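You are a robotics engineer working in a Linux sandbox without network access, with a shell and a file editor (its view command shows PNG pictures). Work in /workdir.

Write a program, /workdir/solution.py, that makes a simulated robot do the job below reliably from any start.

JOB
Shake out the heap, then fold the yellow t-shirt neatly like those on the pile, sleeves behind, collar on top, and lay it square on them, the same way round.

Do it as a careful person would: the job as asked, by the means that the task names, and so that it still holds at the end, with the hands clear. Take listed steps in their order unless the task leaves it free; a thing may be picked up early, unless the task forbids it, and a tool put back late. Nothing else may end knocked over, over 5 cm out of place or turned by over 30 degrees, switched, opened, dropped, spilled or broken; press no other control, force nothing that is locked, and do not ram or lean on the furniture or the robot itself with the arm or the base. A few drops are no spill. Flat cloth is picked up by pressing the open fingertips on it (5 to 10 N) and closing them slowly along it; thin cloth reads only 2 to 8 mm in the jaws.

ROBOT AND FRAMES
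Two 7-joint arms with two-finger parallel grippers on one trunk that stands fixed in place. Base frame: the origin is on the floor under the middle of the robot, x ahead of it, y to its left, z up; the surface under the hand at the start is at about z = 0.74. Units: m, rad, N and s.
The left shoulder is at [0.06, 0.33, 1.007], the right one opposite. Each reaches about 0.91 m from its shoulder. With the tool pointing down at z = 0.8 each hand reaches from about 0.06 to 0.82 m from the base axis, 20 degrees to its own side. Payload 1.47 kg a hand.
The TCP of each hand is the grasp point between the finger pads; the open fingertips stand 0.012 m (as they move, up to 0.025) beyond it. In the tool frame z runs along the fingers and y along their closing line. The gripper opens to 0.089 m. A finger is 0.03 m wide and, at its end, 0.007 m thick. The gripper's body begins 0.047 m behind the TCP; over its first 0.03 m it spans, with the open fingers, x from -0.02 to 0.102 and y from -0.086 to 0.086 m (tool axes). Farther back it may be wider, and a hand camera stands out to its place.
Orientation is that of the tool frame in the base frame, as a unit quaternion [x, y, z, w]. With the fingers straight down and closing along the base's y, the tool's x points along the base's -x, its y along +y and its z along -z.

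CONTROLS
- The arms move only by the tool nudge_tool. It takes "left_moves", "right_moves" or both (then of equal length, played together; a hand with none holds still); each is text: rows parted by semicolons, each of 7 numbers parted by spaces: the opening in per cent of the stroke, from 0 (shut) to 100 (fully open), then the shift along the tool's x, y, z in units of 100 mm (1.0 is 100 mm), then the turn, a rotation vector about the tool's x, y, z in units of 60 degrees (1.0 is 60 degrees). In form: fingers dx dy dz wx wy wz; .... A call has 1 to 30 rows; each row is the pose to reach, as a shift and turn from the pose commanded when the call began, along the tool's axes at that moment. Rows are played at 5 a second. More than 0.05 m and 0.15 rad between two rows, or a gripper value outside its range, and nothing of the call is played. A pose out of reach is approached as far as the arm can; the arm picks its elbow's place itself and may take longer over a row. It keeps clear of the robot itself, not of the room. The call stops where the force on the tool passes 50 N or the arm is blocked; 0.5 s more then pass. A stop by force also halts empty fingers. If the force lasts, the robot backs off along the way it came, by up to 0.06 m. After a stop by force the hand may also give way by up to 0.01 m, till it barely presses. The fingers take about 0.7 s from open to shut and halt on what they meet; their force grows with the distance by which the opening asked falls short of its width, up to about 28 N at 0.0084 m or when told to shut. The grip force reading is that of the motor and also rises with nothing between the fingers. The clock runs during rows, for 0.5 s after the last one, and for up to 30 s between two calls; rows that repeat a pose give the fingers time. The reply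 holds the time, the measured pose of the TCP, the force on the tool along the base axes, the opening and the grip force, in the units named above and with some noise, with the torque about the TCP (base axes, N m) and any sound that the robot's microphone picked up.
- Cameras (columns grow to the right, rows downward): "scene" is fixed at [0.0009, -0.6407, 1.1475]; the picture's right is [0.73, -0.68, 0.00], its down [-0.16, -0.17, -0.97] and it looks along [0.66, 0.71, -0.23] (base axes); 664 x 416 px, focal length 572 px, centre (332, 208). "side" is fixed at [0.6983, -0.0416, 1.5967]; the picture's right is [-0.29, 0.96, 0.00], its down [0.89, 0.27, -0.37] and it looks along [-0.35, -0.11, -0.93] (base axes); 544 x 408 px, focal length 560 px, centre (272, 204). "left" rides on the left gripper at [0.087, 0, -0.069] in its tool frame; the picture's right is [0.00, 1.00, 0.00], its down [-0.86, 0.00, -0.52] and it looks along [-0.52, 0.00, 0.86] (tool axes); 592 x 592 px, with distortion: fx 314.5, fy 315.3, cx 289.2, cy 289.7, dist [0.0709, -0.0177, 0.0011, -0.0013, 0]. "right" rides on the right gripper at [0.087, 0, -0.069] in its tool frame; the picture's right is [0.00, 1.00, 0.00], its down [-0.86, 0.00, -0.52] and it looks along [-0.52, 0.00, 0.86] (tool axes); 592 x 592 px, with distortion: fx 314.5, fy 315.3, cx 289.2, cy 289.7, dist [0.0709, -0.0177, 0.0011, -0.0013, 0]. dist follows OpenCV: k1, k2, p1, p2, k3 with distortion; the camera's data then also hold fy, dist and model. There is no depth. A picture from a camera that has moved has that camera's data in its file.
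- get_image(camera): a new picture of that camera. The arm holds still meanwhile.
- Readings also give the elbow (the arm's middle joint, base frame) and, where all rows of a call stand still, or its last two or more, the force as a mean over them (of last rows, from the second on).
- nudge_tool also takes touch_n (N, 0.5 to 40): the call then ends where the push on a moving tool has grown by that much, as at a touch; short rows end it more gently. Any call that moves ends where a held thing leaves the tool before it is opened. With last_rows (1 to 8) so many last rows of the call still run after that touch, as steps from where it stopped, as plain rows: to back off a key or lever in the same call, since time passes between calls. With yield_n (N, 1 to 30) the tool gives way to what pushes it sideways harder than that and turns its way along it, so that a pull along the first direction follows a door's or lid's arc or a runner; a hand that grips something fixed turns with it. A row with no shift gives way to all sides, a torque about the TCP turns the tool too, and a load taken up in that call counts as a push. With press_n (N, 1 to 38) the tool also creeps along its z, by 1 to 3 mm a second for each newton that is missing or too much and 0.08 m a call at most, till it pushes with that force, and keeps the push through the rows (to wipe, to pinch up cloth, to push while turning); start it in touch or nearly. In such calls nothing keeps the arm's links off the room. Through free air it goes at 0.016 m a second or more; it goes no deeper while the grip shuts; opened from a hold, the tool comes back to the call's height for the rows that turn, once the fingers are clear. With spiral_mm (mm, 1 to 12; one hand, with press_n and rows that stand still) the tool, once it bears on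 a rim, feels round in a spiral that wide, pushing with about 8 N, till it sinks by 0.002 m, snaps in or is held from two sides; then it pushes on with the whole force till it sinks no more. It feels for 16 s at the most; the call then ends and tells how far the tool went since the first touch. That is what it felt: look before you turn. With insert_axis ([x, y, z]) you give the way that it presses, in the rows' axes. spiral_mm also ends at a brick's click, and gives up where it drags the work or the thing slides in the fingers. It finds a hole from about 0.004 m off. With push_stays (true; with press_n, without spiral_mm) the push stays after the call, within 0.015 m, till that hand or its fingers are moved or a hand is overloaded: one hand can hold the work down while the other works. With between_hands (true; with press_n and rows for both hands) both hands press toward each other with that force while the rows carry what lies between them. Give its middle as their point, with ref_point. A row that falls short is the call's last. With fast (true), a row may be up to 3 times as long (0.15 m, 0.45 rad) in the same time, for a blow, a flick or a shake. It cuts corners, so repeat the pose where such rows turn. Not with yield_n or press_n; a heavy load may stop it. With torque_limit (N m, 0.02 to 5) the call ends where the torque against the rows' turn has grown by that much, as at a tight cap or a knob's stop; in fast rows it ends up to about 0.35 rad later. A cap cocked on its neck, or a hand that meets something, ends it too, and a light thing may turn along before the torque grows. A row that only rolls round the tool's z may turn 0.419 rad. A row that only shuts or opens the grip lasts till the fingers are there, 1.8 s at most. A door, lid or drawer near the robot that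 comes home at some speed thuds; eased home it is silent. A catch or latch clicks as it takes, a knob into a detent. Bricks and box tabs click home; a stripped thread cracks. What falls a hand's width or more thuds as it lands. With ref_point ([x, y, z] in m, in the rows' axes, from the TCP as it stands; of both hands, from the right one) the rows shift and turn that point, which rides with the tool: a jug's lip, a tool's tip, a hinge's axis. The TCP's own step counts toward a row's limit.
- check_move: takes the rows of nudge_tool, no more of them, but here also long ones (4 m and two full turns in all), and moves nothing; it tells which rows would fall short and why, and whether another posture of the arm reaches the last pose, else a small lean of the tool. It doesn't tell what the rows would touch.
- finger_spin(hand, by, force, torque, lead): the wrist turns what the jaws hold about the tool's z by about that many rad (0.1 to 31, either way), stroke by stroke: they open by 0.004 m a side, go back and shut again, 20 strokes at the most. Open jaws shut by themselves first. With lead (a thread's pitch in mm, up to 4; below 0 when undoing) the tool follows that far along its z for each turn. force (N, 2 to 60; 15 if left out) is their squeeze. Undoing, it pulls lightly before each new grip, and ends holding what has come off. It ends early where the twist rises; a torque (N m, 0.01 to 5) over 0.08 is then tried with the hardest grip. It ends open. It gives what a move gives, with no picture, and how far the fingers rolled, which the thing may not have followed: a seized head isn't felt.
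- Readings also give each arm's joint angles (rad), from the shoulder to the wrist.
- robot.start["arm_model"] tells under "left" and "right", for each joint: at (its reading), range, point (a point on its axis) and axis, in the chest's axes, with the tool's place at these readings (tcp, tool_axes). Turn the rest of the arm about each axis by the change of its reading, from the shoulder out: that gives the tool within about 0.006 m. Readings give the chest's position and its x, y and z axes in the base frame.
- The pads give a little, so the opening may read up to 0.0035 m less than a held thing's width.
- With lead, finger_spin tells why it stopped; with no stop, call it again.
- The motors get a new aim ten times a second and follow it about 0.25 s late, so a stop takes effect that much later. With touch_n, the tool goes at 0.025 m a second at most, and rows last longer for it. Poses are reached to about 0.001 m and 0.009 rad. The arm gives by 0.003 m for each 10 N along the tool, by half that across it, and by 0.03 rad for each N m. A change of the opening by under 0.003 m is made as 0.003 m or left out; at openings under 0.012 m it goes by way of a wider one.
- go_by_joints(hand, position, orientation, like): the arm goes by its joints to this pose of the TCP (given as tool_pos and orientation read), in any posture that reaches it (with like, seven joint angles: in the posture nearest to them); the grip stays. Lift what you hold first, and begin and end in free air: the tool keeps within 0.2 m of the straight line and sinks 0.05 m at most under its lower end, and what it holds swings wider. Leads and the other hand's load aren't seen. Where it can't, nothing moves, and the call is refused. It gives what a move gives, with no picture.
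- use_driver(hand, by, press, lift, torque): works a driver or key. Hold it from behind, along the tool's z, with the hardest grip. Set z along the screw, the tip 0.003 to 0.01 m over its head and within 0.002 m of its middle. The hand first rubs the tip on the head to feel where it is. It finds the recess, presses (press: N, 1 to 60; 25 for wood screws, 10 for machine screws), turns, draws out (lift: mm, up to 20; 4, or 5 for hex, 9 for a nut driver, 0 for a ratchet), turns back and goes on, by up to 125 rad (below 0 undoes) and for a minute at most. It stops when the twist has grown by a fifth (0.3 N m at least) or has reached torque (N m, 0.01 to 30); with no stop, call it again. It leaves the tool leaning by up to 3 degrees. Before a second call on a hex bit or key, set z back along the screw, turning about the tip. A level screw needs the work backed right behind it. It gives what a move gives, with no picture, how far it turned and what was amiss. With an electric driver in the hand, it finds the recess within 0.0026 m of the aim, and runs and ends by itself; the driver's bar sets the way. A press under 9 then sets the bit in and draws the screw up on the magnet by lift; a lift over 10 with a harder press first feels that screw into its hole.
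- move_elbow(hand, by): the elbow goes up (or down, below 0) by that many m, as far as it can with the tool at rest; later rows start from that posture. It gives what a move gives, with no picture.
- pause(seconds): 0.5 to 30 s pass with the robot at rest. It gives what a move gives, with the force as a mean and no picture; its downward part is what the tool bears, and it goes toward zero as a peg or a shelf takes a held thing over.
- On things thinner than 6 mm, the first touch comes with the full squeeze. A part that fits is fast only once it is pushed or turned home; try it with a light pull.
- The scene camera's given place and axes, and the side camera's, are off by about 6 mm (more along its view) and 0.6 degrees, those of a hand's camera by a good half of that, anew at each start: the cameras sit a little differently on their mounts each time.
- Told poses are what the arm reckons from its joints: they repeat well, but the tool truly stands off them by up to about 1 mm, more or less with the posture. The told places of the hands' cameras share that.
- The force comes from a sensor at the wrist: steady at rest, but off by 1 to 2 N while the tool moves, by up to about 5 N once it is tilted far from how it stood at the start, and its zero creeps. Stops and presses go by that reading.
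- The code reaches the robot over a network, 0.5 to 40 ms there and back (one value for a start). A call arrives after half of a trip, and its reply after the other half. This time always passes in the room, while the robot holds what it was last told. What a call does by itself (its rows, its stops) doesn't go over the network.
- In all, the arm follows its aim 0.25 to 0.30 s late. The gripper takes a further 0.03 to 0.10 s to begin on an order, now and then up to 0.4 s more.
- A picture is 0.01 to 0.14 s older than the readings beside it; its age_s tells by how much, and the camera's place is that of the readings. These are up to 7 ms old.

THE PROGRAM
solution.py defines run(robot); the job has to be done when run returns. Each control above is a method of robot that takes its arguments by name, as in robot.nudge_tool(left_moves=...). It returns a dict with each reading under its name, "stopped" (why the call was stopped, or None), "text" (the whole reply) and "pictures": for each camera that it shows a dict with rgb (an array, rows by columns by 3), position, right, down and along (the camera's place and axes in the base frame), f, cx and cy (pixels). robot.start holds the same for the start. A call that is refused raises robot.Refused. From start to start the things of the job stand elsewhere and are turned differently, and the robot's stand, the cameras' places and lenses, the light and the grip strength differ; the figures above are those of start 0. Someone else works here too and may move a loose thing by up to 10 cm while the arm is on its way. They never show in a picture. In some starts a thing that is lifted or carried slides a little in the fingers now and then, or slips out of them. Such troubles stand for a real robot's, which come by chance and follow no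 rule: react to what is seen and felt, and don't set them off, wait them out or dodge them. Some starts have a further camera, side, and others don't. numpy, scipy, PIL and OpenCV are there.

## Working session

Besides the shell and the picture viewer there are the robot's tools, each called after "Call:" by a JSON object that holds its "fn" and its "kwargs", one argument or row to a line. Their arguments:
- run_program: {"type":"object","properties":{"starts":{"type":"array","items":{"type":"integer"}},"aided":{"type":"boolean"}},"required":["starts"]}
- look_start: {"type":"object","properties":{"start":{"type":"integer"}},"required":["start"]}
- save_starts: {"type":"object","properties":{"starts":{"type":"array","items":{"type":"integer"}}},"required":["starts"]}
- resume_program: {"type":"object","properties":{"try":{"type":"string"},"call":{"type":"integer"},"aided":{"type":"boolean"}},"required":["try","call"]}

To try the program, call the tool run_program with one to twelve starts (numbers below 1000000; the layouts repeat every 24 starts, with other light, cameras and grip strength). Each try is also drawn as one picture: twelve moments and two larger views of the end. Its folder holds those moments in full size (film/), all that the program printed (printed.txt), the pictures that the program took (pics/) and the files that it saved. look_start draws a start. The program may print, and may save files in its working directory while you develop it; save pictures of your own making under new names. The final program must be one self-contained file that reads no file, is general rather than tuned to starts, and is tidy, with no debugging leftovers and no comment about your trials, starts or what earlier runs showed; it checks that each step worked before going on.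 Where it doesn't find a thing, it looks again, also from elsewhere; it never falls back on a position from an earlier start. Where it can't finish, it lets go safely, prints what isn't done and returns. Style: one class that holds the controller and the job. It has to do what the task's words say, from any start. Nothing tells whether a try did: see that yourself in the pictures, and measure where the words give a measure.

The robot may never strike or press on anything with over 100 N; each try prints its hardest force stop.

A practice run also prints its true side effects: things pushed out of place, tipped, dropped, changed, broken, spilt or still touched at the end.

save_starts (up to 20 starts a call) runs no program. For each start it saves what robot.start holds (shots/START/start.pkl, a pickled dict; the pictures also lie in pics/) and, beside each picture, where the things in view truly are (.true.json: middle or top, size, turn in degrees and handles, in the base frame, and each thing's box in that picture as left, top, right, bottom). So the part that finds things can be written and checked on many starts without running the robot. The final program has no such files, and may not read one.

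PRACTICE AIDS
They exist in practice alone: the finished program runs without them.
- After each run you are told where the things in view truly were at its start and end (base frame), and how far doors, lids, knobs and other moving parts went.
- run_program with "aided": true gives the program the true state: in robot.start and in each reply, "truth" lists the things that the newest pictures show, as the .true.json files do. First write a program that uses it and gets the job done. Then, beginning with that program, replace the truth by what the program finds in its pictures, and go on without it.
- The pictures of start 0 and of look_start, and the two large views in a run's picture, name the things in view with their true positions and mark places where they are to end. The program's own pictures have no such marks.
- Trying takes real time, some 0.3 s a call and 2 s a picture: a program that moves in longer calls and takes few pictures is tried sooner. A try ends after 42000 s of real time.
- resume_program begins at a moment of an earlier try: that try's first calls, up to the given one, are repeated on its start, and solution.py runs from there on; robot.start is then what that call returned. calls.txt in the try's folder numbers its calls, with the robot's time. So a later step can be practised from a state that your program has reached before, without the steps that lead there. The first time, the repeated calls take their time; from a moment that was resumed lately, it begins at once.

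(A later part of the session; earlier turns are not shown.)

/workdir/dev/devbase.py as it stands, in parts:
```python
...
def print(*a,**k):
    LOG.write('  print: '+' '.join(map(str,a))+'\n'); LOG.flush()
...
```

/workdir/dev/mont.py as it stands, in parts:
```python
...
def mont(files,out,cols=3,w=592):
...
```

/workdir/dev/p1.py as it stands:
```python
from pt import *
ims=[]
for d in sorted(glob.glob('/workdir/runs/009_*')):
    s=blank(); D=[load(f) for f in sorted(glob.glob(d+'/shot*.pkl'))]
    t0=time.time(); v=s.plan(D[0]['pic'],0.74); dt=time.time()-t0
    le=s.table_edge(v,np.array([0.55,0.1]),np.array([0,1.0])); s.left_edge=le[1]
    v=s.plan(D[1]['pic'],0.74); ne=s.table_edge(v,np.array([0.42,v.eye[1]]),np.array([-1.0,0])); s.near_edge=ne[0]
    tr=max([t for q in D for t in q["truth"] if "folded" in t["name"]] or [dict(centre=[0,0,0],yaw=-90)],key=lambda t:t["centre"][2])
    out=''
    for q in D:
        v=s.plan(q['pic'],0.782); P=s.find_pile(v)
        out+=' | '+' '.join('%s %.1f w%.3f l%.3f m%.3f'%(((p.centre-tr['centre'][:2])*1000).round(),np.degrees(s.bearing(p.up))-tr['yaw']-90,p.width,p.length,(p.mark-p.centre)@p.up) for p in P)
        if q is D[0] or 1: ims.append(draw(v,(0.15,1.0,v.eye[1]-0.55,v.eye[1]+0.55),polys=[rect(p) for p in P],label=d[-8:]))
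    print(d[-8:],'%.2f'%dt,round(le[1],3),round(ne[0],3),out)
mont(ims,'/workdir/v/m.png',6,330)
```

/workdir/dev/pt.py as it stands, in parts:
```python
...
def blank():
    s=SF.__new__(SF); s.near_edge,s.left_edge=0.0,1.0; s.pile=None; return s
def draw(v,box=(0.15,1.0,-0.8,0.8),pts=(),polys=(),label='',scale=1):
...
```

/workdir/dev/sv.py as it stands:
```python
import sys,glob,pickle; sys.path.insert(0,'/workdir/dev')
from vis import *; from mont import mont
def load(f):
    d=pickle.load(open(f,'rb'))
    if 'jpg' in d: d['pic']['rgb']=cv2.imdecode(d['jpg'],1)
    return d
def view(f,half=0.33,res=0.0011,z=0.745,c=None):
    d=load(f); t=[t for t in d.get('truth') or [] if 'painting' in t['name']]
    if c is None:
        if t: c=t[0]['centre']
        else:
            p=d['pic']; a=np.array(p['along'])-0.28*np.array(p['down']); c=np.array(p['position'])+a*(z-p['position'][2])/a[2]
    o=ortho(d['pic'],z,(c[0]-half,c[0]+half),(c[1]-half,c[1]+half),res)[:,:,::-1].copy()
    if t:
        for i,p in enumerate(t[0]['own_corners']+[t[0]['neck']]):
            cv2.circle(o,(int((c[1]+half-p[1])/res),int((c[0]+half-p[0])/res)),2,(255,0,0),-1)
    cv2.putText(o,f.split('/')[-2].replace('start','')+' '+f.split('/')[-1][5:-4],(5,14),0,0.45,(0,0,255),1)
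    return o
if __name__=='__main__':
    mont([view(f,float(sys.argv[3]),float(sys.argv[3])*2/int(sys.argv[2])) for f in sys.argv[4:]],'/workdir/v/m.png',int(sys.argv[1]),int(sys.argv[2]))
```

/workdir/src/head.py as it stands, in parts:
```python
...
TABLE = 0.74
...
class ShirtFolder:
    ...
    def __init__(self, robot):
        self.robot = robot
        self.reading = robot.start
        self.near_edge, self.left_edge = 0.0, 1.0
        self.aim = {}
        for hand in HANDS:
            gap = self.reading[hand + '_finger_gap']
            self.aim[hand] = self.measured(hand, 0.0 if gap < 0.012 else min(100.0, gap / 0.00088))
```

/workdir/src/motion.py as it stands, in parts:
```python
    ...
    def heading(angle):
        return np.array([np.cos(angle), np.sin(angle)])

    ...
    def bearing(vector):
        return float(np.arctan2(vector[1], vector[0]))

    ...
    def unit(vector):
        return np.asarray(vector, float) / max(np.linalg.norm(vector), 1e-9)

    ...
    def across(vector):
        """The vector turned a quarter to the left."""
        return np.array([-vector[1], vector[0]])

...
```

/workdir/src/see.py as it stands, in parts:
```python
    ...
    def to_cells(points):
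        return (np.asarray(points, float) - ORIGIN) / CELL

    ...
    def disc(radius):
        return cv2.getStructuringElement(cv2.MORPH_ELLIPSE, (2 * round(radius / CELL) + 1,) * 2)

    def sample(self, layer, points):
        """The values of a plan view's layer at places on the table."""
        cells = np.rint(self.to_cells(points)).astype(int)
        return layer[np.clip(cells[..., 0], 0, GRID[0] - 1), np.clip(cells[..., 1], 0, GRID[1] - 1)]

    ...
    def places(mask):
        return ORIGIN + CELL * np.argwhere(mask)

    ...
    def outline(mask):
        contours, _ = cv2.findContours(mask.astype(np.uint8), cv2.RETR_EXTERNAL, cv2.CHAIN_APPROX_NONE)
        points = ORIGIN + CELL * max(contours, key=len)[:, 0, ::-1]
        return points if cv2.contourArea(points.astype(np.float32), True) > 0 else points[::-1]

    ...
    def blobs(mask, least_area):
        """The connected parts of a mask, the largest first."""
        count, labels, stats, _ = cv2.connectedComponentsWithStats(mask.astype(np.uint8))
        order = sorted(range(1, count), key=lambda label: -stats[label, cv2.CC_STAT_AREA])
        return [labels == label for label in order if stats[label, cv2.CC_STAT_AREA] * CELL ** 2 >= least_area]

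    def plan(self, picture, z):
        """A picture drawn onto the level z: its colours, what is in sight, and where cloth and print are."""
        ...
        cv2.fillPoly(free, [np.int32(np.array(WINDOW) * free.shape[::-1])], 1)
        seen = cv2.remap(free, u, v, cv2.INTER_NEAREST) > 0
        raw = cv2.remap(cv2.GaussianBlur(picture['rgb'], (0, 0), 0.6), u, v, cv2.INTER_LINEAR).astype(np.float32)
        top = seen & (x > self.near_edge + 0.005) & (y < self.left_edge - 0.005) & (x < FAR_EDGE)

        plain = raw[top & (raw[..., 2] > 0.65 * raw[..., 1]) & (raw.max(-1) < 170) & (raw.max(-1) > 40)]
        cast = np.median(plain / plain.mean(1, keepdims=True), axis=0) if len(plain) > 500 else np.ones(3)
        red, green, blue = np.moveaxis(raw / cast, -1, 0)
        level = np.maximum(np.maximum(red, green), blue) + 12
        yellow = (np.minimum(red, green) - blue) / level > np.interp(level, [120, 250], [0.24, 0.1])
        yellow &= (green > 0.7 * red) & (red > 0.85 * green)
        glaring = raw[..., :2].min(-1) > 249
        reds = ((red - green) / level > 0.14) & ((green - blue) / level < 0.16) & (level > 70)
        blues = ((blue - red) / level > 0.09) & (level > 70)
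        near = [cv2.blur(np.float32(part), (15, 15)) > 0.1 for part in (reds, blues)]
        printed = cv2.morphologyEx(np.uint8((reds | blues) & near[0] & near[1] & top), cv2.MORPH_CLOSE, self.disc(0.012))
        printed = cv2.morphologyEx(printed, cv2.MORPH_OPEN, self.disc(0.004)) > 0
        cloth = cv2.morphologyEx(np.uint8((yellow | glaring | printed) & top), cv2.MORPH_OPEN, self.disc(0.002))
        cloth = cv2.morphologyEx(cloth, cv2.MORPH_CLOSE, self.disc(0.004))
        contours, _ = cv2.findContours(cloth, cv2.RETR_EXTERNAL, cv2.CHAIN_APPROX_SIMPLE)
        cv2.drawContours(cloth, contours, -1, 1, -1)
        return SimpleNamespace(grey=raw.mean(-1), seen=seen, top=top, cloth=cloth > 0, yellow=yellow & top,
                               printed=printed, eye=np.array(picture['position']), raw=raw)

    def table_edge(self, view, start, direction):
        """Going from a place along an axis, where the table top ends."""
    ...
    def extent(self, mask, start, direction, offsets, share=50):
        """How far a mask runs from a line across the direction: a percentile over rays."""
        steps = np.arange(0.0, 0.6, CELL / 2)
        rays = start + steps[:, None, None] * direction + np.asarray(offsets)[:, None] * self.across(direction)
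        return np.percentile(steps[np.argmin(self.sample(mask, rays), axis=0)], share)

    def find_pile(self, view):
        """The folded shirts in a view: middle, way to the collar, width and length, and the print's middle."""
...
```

View /workdir/v/m.png

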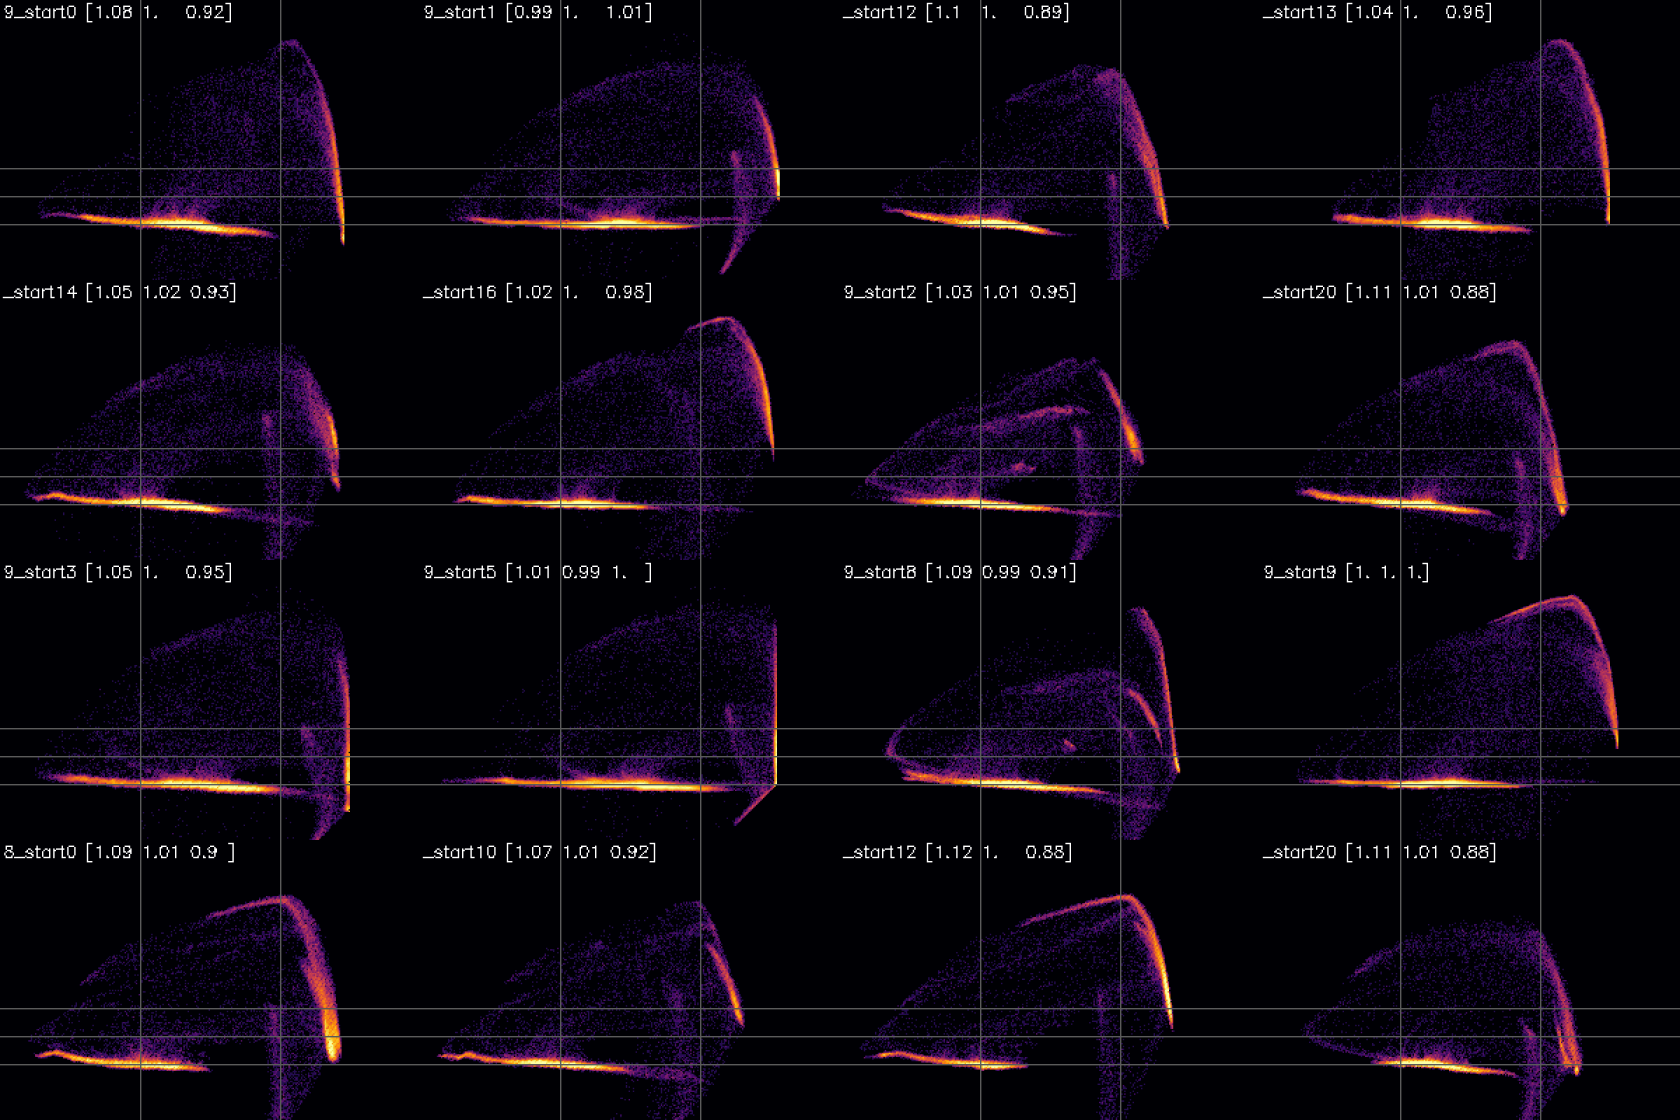

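```bash
cd /workdir; python3 - <<'E'
s=open('src/see.py').read()
a=s.index("        level = np.maximum(np.maximum"); b=s.index("        near = [cv2.blur")
s=s[:a]+"""        light = (red + green) / 2
        tint = light - blue
        yellow = top & (tint > np.interp(light, [30, 100], [16, 26])) & (green > 0.7 * red) & (red > 0.85 * green)
        white = max(np.percentile(light[yellow], 99.5), 212) if yellow.any() else 255
        glaring = np.maximum(tint, -4) / 26 + (light - white + 42) / 30 > 1
        reds = (red - green > 16) & (green - blue < 0.6 * (red - green) + 8) & (light > 50)
        blues = (blue - red > 10) & (light > 50)
"""+s[b:]
s=s.replace("""        cloth = cv2.morphologyEx(cloth, cv2.MORPH_CLOSE, self.disc(0.004))
""","""        cloth |= cv2.dilate(cloth, self.disc(0.004)) & (light > 0.8 * white) & top
        cloth = cv2.morphologyEx(cloth, cv2.MORPH_CLOSE, self.disc(0.004))
""")
open('src/see.py','w').write(s)
E
cd dev; sed -i 's/^    tr=max(.*$/    from lay import L; tr=(L[int(d.split("start")[1])]["pile"] or [dict(centre=[0,0,0],yaw=-90)])[0]/' p1.py; python3 p1.py
```

```text
9_start0 0.12 0.33 0.26  |  | [-5.  7.] 0.4 w0.181 l0.220 m-0.055
9_start1 0.08 0.526 0.2  |  | [-2.  2.] 1.4 w0.174 l0.220 m-0.058
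_start12 0.08 0.23 0.258  |  | [-6.  7.] -0.7 w0.176 l0.214 m-0.057
_start13 0.08 0.334 0.306  |  | [-7.  1.] 0.3 w0.181 l0.217 m-0.056
_start14 0.08 0.534 0.254  |  | 
_start16 0.08 0.436 0.26  |  | [ 1. -6.] 0.0 w0.182 l0.219 m-0.058
9_start2 0.08 0.674 0.212  | [-4. -6.] -0.0 w0.186 l0.222 m-0.056 | [ 3. -1.] 3.6 w0.170 l0.218 m-0.059
_start20 0.09 0.434 0.208  |  | [1. 5.] -1.9 w0.178 l0.218 m-0.059
9_start3 0.08 0.534 0.262  |  | [-8.  2.] 0.2 w0.172 l0.214 m-0.056
9_start5 0.08 0.478 0.216  |  | [-1.  1.] -0.4 w0.172 l0.217 m-0.056
9_start8 0.08 0.736 0.258  | [-1.  4.] 0.4 w0.180 l0.220 m-0.060 | [-3.  5.] 1.4 w0.176 l0.219 m-0.058
9_start9 0.08 0.386 0.208  |  | [-5.  1.] -0.3 w0.181 l0.218 m-0.057
```

View /workdir/v/m.png

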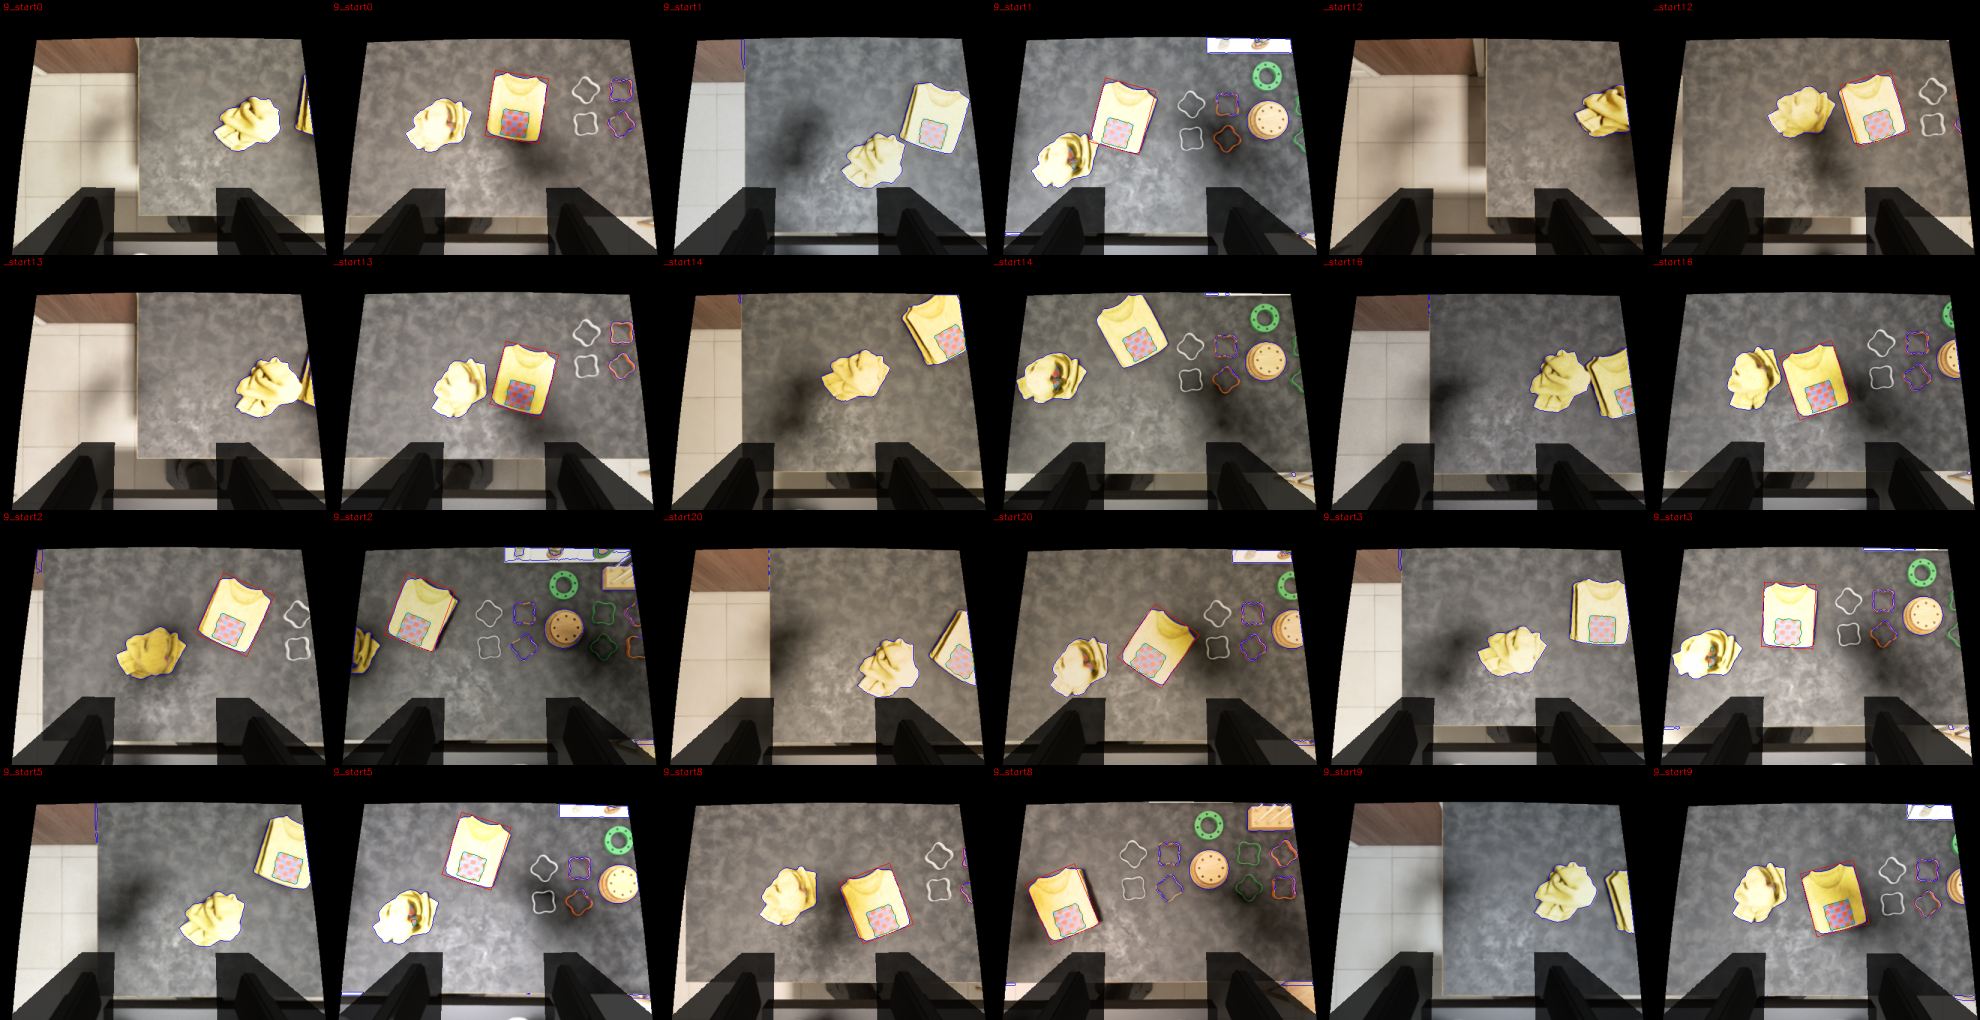

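```bash
cd /workdir; cut -c1-260 runs/008_start4/log.txt | head -40; cut -c1-150 runs/008_start4/calls.txt | head -30; grep -h -E "pressed|shut" runs/008_start{0,8,10,12}/log.txt | cut -c1-200
```

```text
[0.0|0] variant 1 wall 1798638434.0318525
[6.6|55] pressed {'left': ([0.5074, 0.2, 0.7668], [-2.0, 0.5, 7.5], 0.0403, 1.2), 'right': ([0.628, 0.0116, 0.765], [-1.8, -1.1, 6.7], 0.04, 1.3)}
[13.0|198] shut {'left': ([0.5075, 0.1989, 0.7682], [-2.0, -0.5, 7.2], 0.0043, 17.3), 'right': ([0.6287, 0.0116, 0.7657], [-1.0, -1.5, 6.5], 0.0041, 8.8)}
[16.7|256] up {'left': ([0.5988, 0.3957, 1.1719], [0.2, -0.5, -0.4], 0.0041, 27.6), 'right': ([0.5934, -0.0064, 1.1684], [-0.4, 0.3, -0.4], 0.0035, 8.7)}
[20.0|296]    > stopped in row 14 (left hand): the force on the tool changed by as much as was asked; the commanded pose now lies on the row's line, as far along as the tool got
[20.0|296] stopped: stopped in row 14 (left hand): the force on the tool changed by as much as was asked; the commanded pose now lies on the row's line, as far along as the tool got
[20.0|296] taut {'left': ([0.599, 0.4501, 1.1728], [0.4, -3.2, -0.4], 0.0041, 27.9), 'right': ([0.595, -0.0586, 1.1723], [-0.3, 2.7, -0.4], 0.0035, 8.1)}
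[20.0|296] half 0.24339863535856143
[22.7|327] shaken {'left': ([0.5987, 0.4404, 1.1753], [0.4, -1.4, -0.6], 0.0041, 28.0), 'right': ([0.5962, -0.0511, 1.1752], [-0.6, 1.1, -0.8], 0.0035, 8.1)}
[27.7|398] laid {'left': ([0.3315, 0.4394, 0.7894], [0.4, -1.0, 0.0], 0.0035, 27.6), 'right': ([0.3308, -0.0459, 0.7882], [-0.2, 0.5, -0.1], 0.0035, 9.3)}
[31.4|416] view {'left': ([0.3487, 0.2026, 1.193], [0.5, 0.1, 0.0], 0.0887, 0.1), 'right': ([0.3494, -0.1541, 1.024], [-0.2, -0.1, -0.1], 0.0397, 0.0)}
[31.4|417] shot 1 left flat1 ([[0.612, 0.057, 0.742], [0.594, 0.372, 0.746], [0.339, 0.434, 0.748], [0.32, -0.025, 0.758]], [0.412, 0.199, 0.742], 0.7, 0.77)
[37.7|457] pressed {'left': ([0.5776, 0.3637, 0.766], [-0.5, -0.6, 6.9], 0.0409, 1.6), 'right': ([0.5951, 0.0639, 0.7657], [-1.2, -1.9, 7.5], 0.0403, 1.8)}
[43.9|549] shut {'left': ([0.5773, 0.3636, 0.767], [-2.1, -1.3, 7.0], 0.0035, 8.3), 'right': ([0.595, 0.0653, 0.7662], [-2.1, -0.5, 7.6], 0.0032, 28.2)}
[48.2|595] short right 0.006 [0.5854 0.0379 1.2946] [0.588 0.036 1.3  ]
[48.2|595] up {'left': ([0.5902, 0.3463, 1.299], [0.7, -0.5, -0.4], 0.0035, 8.0), 'right': ([0.5854, 0.0379, 1.2946], [-0.6, 0.3, -0.5], 0.0032, 27.8)}
[48.2|596] shot 2 scene hang ([[0.599, 0.039, 1.274], [0.597, 0.352, 1.282], [0.631, 0.37, 0.951], [0.626, 0.033, 0.969]], [0.598, 0.193, 0.88], 0.13, 1.299)
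[48.2|597] shot 3 side hang ([[0.599, 0.039, 1.274], [0.597, 0.352, 1.282], [0.633, 0.37, 0.952], [0.627, 0.033, 0.97]], [0.598, 0.192, 0.881], 0.12, 1.3)
[51.0|622] shaken {'left': ([0.5918, 0.3475, 1.3023], [0.7, -0.5, -0.4], 0.0035, 7.9), 'right': ([0.5882, 0.0358, 1.3007], [-0.6, 0.3, -0.7], 0.0032, 28.2)}
[51.0|623] shot 4 scene hang2 ([[0.602, 0.037, 1.28], [0.599, 0.353, 1.286], [0.626, 0.368, 0.953], [0.621, 0.018, 0.973]], [0.604, 0.188, 0.883], 0.12, 1.305)
[56.6|692] laid {'left': ([0.2889, 0.3489, 0.7793], [0.5, -0.8, 0.1], 0.0035, 7.4), 'right': ([0.2921, 0.0434, 0.7777], [0.0, 0.2, -0.1], 0.0029, 27.9)}
[59.8|720] view {'left': ([0.3528, 0.1998, 1.2226], [0.9, 0.0, 0.0], 0.0884, 0.0), 'right': ([0.3496, -0.1542, 1.0247], [-0.3, -0.1, 0.1], 0.0267, 0.1)}
[59.8|721] shot 5 left flat2 ([[0.27, 0.049, 0.765], [0.262, 0.348, 0.756], [0.593, 0.423, 0.75], [0.582, 0.004, 0.756]], [0.682, 0.194, 0.742], 0.94, 0.769)
[59.8|721] shot 6 side flat2 ([[0.27, 0.049, 0.765], [0.262, 0.348, 0.756], [0.593, 0.423, 0.75], [0.582, 0.004, 0.756]], [0.682, 0.194, 0.742], 0.94, 0.769)
1 3.4 s nudge_tool
2 5.0 s nudge_tool
3 6.6 s nudge_tool
4 13.0 s nudge_tool
5 16.7 s nudge_tool
6 20.0 s nudge_tool
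7 22.7 s nudge_tool
8 27.7 s nudge_tool
9 29.7 s nudge_tool
10 31.4 s nudge_tool
11 31.5 s get_image
12 33.9 s nudge_tool
13 36.1 s nudge_tool
14 37.7 s nudge_tool
15 43.9 s nudge_tool
16 48.2 s nudge_tool
17 48.3 s get_image
18 48.3 s get_image
19 51.0 s nudge_tool
20 51.0 s get_image
21 56.6 s nudge_tool
22 58.0 s nudge_tool
23 59.8 s nudge_tool
24 59.9 s get_image
25 59.9 s get_image
[6.5|51] pressed {'left': ([0.5513, 0.0557, 0.7674], [-1.0, 0.7, 6.8], 0.0403, 0.9), 'right': ([0.6277, -0.1548, 0.7626], [-1.8, 0.0, 6.4], 0.04, 0.9)}
[12.6|205] shut {'left': ([0.5513, 0.0548, 0.7679], [-1.0, -0.2, 7.3], 0.0044, 27.8), 'right': ([0.6282, -0.155, 0.7633], [-0.5, 0.0, 7.3], 0.0041, 8.4)}
[32.4|435] pressed {'left': ([0.5692, 0.234, 0.7665], [-1.9, 0.5, 7.3], 0.0407, 1.5), 'right': ([0.5908, -0.0616, 0.7633], [-1.4, -0.9, 6.7], 0.0403, 1.7)}
[38.7|529] shut {'left': ([0.5696, 0.2336, 0.7674], [-1.7, -0.5, 7.0], 0.0044, 8.4), 'right': ([0.5913, -0.0607, 0.764], [-1.4, -0.2, 7.0], 0.0033, 27.9)}
[6.9|60] pressed {'left': ([0.5013, 0.4513, 0.7669], [-0.7, 0.1, 6.8], 0.0399, 0.9), 'right': ([0.6326, 0.268, 0.7677], [-2.5, -2.6, 5.4], 0.0413, 0.4)}
[17.4|257] shut {'left': ([0.5008, 0.4506, 0.7676], [-1.4, -1.3, 7.1], 0.005, 16.8), 'right': ([0.6374, 0.2723, 0.7643], [-0.2, -0.3, 7.1], 0.0017, 2.2)}
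[6.1|48] pressed {'left': ([0.4465, 0.4082, 0.7672], [-1.3, -1.4, 7.2], 0.0403, 1.3), 'right': ([0.4975, 0.1899, 0.7656], [-0.8, -1.3, 6.6], 0.0403, 0.9)}
[8.6|106] shut {'left': ([0.4464, 0.4084, 0.7684], [-2.6, -0.6, 9.3], 0.0035, 28.3), 'right': ([0.4969, 0.1909, 0.7661], [-0.7, 0.5, 7.1], 0.0032, 27.8)}
[31.9|372] pressed {'left': ([0.5808, 0.5576, 0.7665], [-0.6, -1.0, 7.4], 0.0409, 1.5), 'right': ([0.5929, 0.2438, 0.7722], [-1.5, -1.2, 5.6], 0.0403, 0.5)}
[37.9|459] shut {'left': ([0.5803, 0.5581, 0.7674], [-1.5, -0.1, 6.5], 0.0041, 10.6), 'right': ([0.5942, 0.2439, 0.7677], [-2.5, -1.9, 6.3], 0.0, 22.6)}
[6.6|53] pressed {'left': ([0.6171, -0.0905, 0.7666], [-1.0, 0.7, 6.9], 0.0404, 1.0), 'right': ([0.6598, -0.3109, 0.7646], [-2.5, -0.1, 7.9], 0.0408, 1.0)}
[12.7|196] shut {'left': ([0.6168, -0.0921, 0.7675], [-0.3, -0.9, 7.1], 0.0044, 28.3), 'right': ([0.6602, -0.3111, 0.7654], [-1.0, 0.6, 6.2], 0.0036, 7.5)}
[35.6|459] pressed {'left': ([0.5871, 0.1074, 0.7662], [-1.3, 0.9, 6.9], 0.0404, 1.4), 'right': ([0.6016, -0.1861, 0.7652], [-1.9, -1.1, 6.9], 0.04, 2.0)}
[41.8|546] shut {'left': ([0.5871, 0.1063, 0.7668], [-1.2, -0.2, 6.7], 0.0029, 5.3), 'right': ([0.6017, -0.1853, 0.7658], [-2.7, -0.3, 7.2], 0.0029, 11.5)}
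```

```bash
cd /workdir; cat >> src/see.py <<'E'

    def pile_corners(self, margin=0.0):
        pile = self.pile
        return np.array([pile.centre + along * (pile.length / 2 + margin) * pile.up
                         + side * (pile.width / 2 + margin) * self.across(pile.up)
                         for along, side in ((1, 1), (-1, 1), (-1, -1), (1, -1))])

    def pile_distance(self, points):
        """How far places are from the pile's side; below 0 inside it."""
        pile = self.pile
        beyond = (np.abs((np.asarray(points) - pile.centre) @ np.c_[pile.up, self.across(pile.up)])
                  - [pile.length / 2 + 0.008, pile.width / 2 + 0.008])
        return np.linalg.norm(np.maximum(beyond, 0), axis=-1) + np.minimum(beyond.max(-1), 0)

    def find_shirt(self, view):
        """The loose shirt in a view, as a mask; None unless it is wholly in sight."""
        corners = self.pile_corners(0.014)
        shadow = view.eye[:2] + (corners - view.eye[:2]) * (view.eye[2] - TABLE) / (view.eye[2] - self.pile_top)
        hull = cv2.convexHull(np.int32(self.to_cells(np.r_[corners, shadow])[:, ::-1]))
        rest = np.uint8(view.cloth)
        cv2.fillConvexPoly(rest, hull, 0)
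        rest = cv2.morphologyEx(rest, cv2.MORPH_OPEN, self.disc(0.002))
        unseen = cv2.dilate(np.uint8(~view.seen), self.disc(0.004)) > 0
        for mask in self.blobs(rest, 0.018):
            if view.yellow[mask].mean() > 0.15 and self.places(mask)[:, 1].mean() > self.pile.centre[1] - 0.1:
                return None if (mask & unseen).sum() > 20 else mask
        return None

    def corners(self, mask):
        """The sharp outer corners of an outline: place, way out and sharpness of each."""
        points = self.outline(mask)
        ahead, behind = np.roll(points, -12, 0) - points, points - np.roll(points, 12, 0)
        turn = np.arctan2(behind[:, 0] * ahead[:, 1] - behind[:, 1] * ahead[:, 0], (behind * ahead).sum(1))
        peaks = (turn > 0.45) & (turn >= np.max([np.roll(turn, shift) for shift in range(-7, 8)], axis=0))
        return [SimpleNamespace(place=points[i], out=self.unit(self.unit(behind[i]) - self.unit(ahead[i])), turn=turn[i])
                for i in np.flatnonzero(peaks)]

    @staticmethod
    def in_frame(frame, along, side=0.0):
        """Places given along the shirt and to its left."""
        left = np.array([-frame.up[1], frame.up[0]])
        return frame.origin + np.multiply.outer(along, frame.up) + np.multiply.outer(side, left)

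    def to_frame(self, frame, points):
        return (np.asarray(points) - frame.origin) @ np.c_[frame.up, self.across(frame.up)]

    def find_hem(self, mask):
        """The frame at the middle of the hem: a straight edge, square to two long straight sides."""
        best, found = 0.8, None
        for first, second in itertools.permutations(self.corners(mask), 2):
            half = np.linalg.norm(second.place - first.place) / 2
            if not 0.13 < half < 0.185:
                continue
            frame = SimpleNamespace(origin=(first.place + second.place) / 2, half=half,
                                    up=self.across(self.unit(second.place - first.place)))
            along, side = np.linspace(0.02, 0.19, 15), np.linspace(-1, 1, 15) * (half - 0.025)
            inside = self.sample(mask, self.in_frame(frame, *np.meshgrid(along, side))).mean()
            outside = [self.sample(mask, self.in_frame(frame, *places)).mean() for places in
                       ((np.full(15, -0.022), side), (along, half + 0.028), (along, -half - 0.028))]
            score = inside - max(outside) - 2 * abs(half - 0.158)
            if score > best:
                best, found = score, frame
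        return found

    def square_up(self, mask, frame, start, end):
        """The frame set midway between the cloth's sides, as they run from start to end, and on its near edge."""
        along = np.linspace(start, end, 21)
        left, right = (np.array([self.extent(mask, place, side * self.across(frame.up), [0.0])
                                 for place in self.in_frame(frame, along)]) for side in (1, -1))
        slope, offset = np.polyfit(along, (left - right) / 2, 1)
        half = np.median(left + right) / 2
        middle = self.in_frame(frame, along[10], offset + slope * along[10])
        up = self.heading(self.bearing(frame.up) + np.arctan(slope))
        rays = np.linspace(-0.7, 0.7, 21) * half
        back, ahead = self.extent(mask, middle, -up, rays), self.extent(mask, middle, up, rays, 90)
        return SimpleNamespace(origin=middle - back * up, up=up, half=half, length=back + ahead)

    def farthest(self, mask, frame, way, start=-1.0, end=1.0):
        """The point of the outline, between start and end along the frame, that lies farthest this way."""
        points = self.to_frame(frame, self.outline(mask))
        points = points[(points[:, 0] > start) & (points[:, 0] < end)]
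        return points[np.argmax(points @ way)]
E
sed -i 's/        self.aim = {}/        self.pile, self.pile_top = None, TABLE + 0.042\n        self.aim = {}/' src/head.py
cd dev; sed -i 's/s.pile=None;/s.pile=None; s.pile_top=0.782;/' pt.py
cat > p3.py <<'E'
from pt import *
import itertools
ims=[]
for d in sorted(glob.glob('/workdir/runs/009_*')):
    s=blank(); D=[load(f) for f in sorted(glob.glob(d+'/shot*.pkl'))]
    v=s.plan(D[0]['pic'],0.74); s.left_edge=s.table_edge(v,np.array([0.55,0.1]),np.array([0,1.0]))[1]
    P=s.find_pile(s.plan(D[1]['pic'],0.782))
    if not P: continue
    s.pile=P[0]; t=D[0]['truth'][0]; q=min(D,key=lambda q:abs(q['pic']['position'][1]-t['centre'][1]))
    v=s.plan(q['pic'],0.745); m=s.find_shirt(v)
    if m is None: print(d,'none'); continue
    C=s.corners(m); a,b=max(itertools.combinations(C,2),key=lambda p:np.linalg.norm(p[0].place-p[1].place))
    if a.place[1]<b.place[1]: a,b=b,a
    print(d[-8:],((a.place-t['own_corners'][2][:2])*1000).round(),((b.place-t['own_corners'][3][:2])*1000).round(),round(a.turn,1),round(b.turn,1),sorted([round(np.linalg.norm(p.place-q.place),3) for p,q in itertools.combinations(C,2)])[-3:])
    c=t['centre']; ims.append(draw(v,(c[0]-0.17,c[0]+0.17,c[1]-0.17,c[1]+0.17),pts=[k.place for k in C],polys=[[a.place,b.place],s.pile_corners()],label=d[-8:],scale=2))
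for f in ['008_start4/shot_001_left_flat1','008_start4/shot_005_left_flat2','008_start0/shot_001_left_flat1','008_start12/shot_001_left_flat1']:
    s=blank(); s.near_edge=0.22; q=load('/workdir/runs/'+f+'.pkl'); v=s.plan(q['pic'],0.745); m=s.blobs(v.cloth,0.02)[0]; h=s.find_hem(m)
    if h: h=s.square_up(m,h,0.04,0.2); print(f,h)
    c=s.places(m).mean(0); ims.append(draw(v,(c[0]-0.3,c[0]+0.3,c[1]-0.3,c[1]+0.3),pts=[k.place for k in s.corners(m)],polys=[s.in_frame(h,[0,0,h.length,h.length],np.array([1,-1,-1,1])*h.half)] if h else []))
mont(ims,'/workdir/v/m.png',5,340)
E
python3 p3.py
```

```text
9_start0 [ 7. 24.] [ 13. -22.] 1.5 1.3 [np.float64(0.236), np.float64(0.236), np.float64(0.25)]
9_start1 [ 2. 12.] [ -4. -26.] 1.5 1.5 [np.float64(0.226), np.float64(0.227), np.float64(0.238)]
_start12 [ 7. 20.] [  8. -21.] 1.5 1.3 [np.float64(0.218), np.float64(0.225), np.float64(0.245)]
_start13 [-5. 13.] [ 14. -24.] 1.5 1.2 [np.float64(0.227), np.float64(0.23), np.float64(0.245)]
_start16 [ 0. 15.] [ 30. -21.] 1.4 1.5 [np.float64(0.22), np.float64(0.229), np.float64(0.251)]
9_start2 [10. 11.] [  8. -39.] 1.4 1.4 [np.float64(0.237), np.float64(0.24), np.float64(0.254)]
/workdir/runs/009_start20 none
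9_start3 [15. 19.] [ 14. -26.] 1.4 1.3 [np.float64(0.231), np.float64(0.232), np.float64(0.249)]
9_start5 [ 2. 13.] [ 14. -30.] 1.4 1.2 [np.float64(0.227), np.float64(0.231), np.float64(0.249)]
9_start8 [-2. 22.] [ 17. -21.] 1.5 1.2 [np.float64(0.231), np.float64(0.231), np.float64(0.25)]
9_start9 [-3. 17.] [ 16. -22.] 1.4 1.3 [np.float64(0.234), np.float64(0.247), np.float64(0.247)]
008_start4/shot_001_left_flat1 namespace(origin=array([0.61622243, 0.21379104]), up=array([-0.99881051, -0.04876026]), half=np.float64(0.163), length=np.float64(0.311))
008_start4/shot_005_left_flat2 namespace(origin=array([0.25702333, 0.19989565]), up=array([ 0.99981031, -0.01947682]), half=np.float64(0.1615), length=np.float64(0.439))
```

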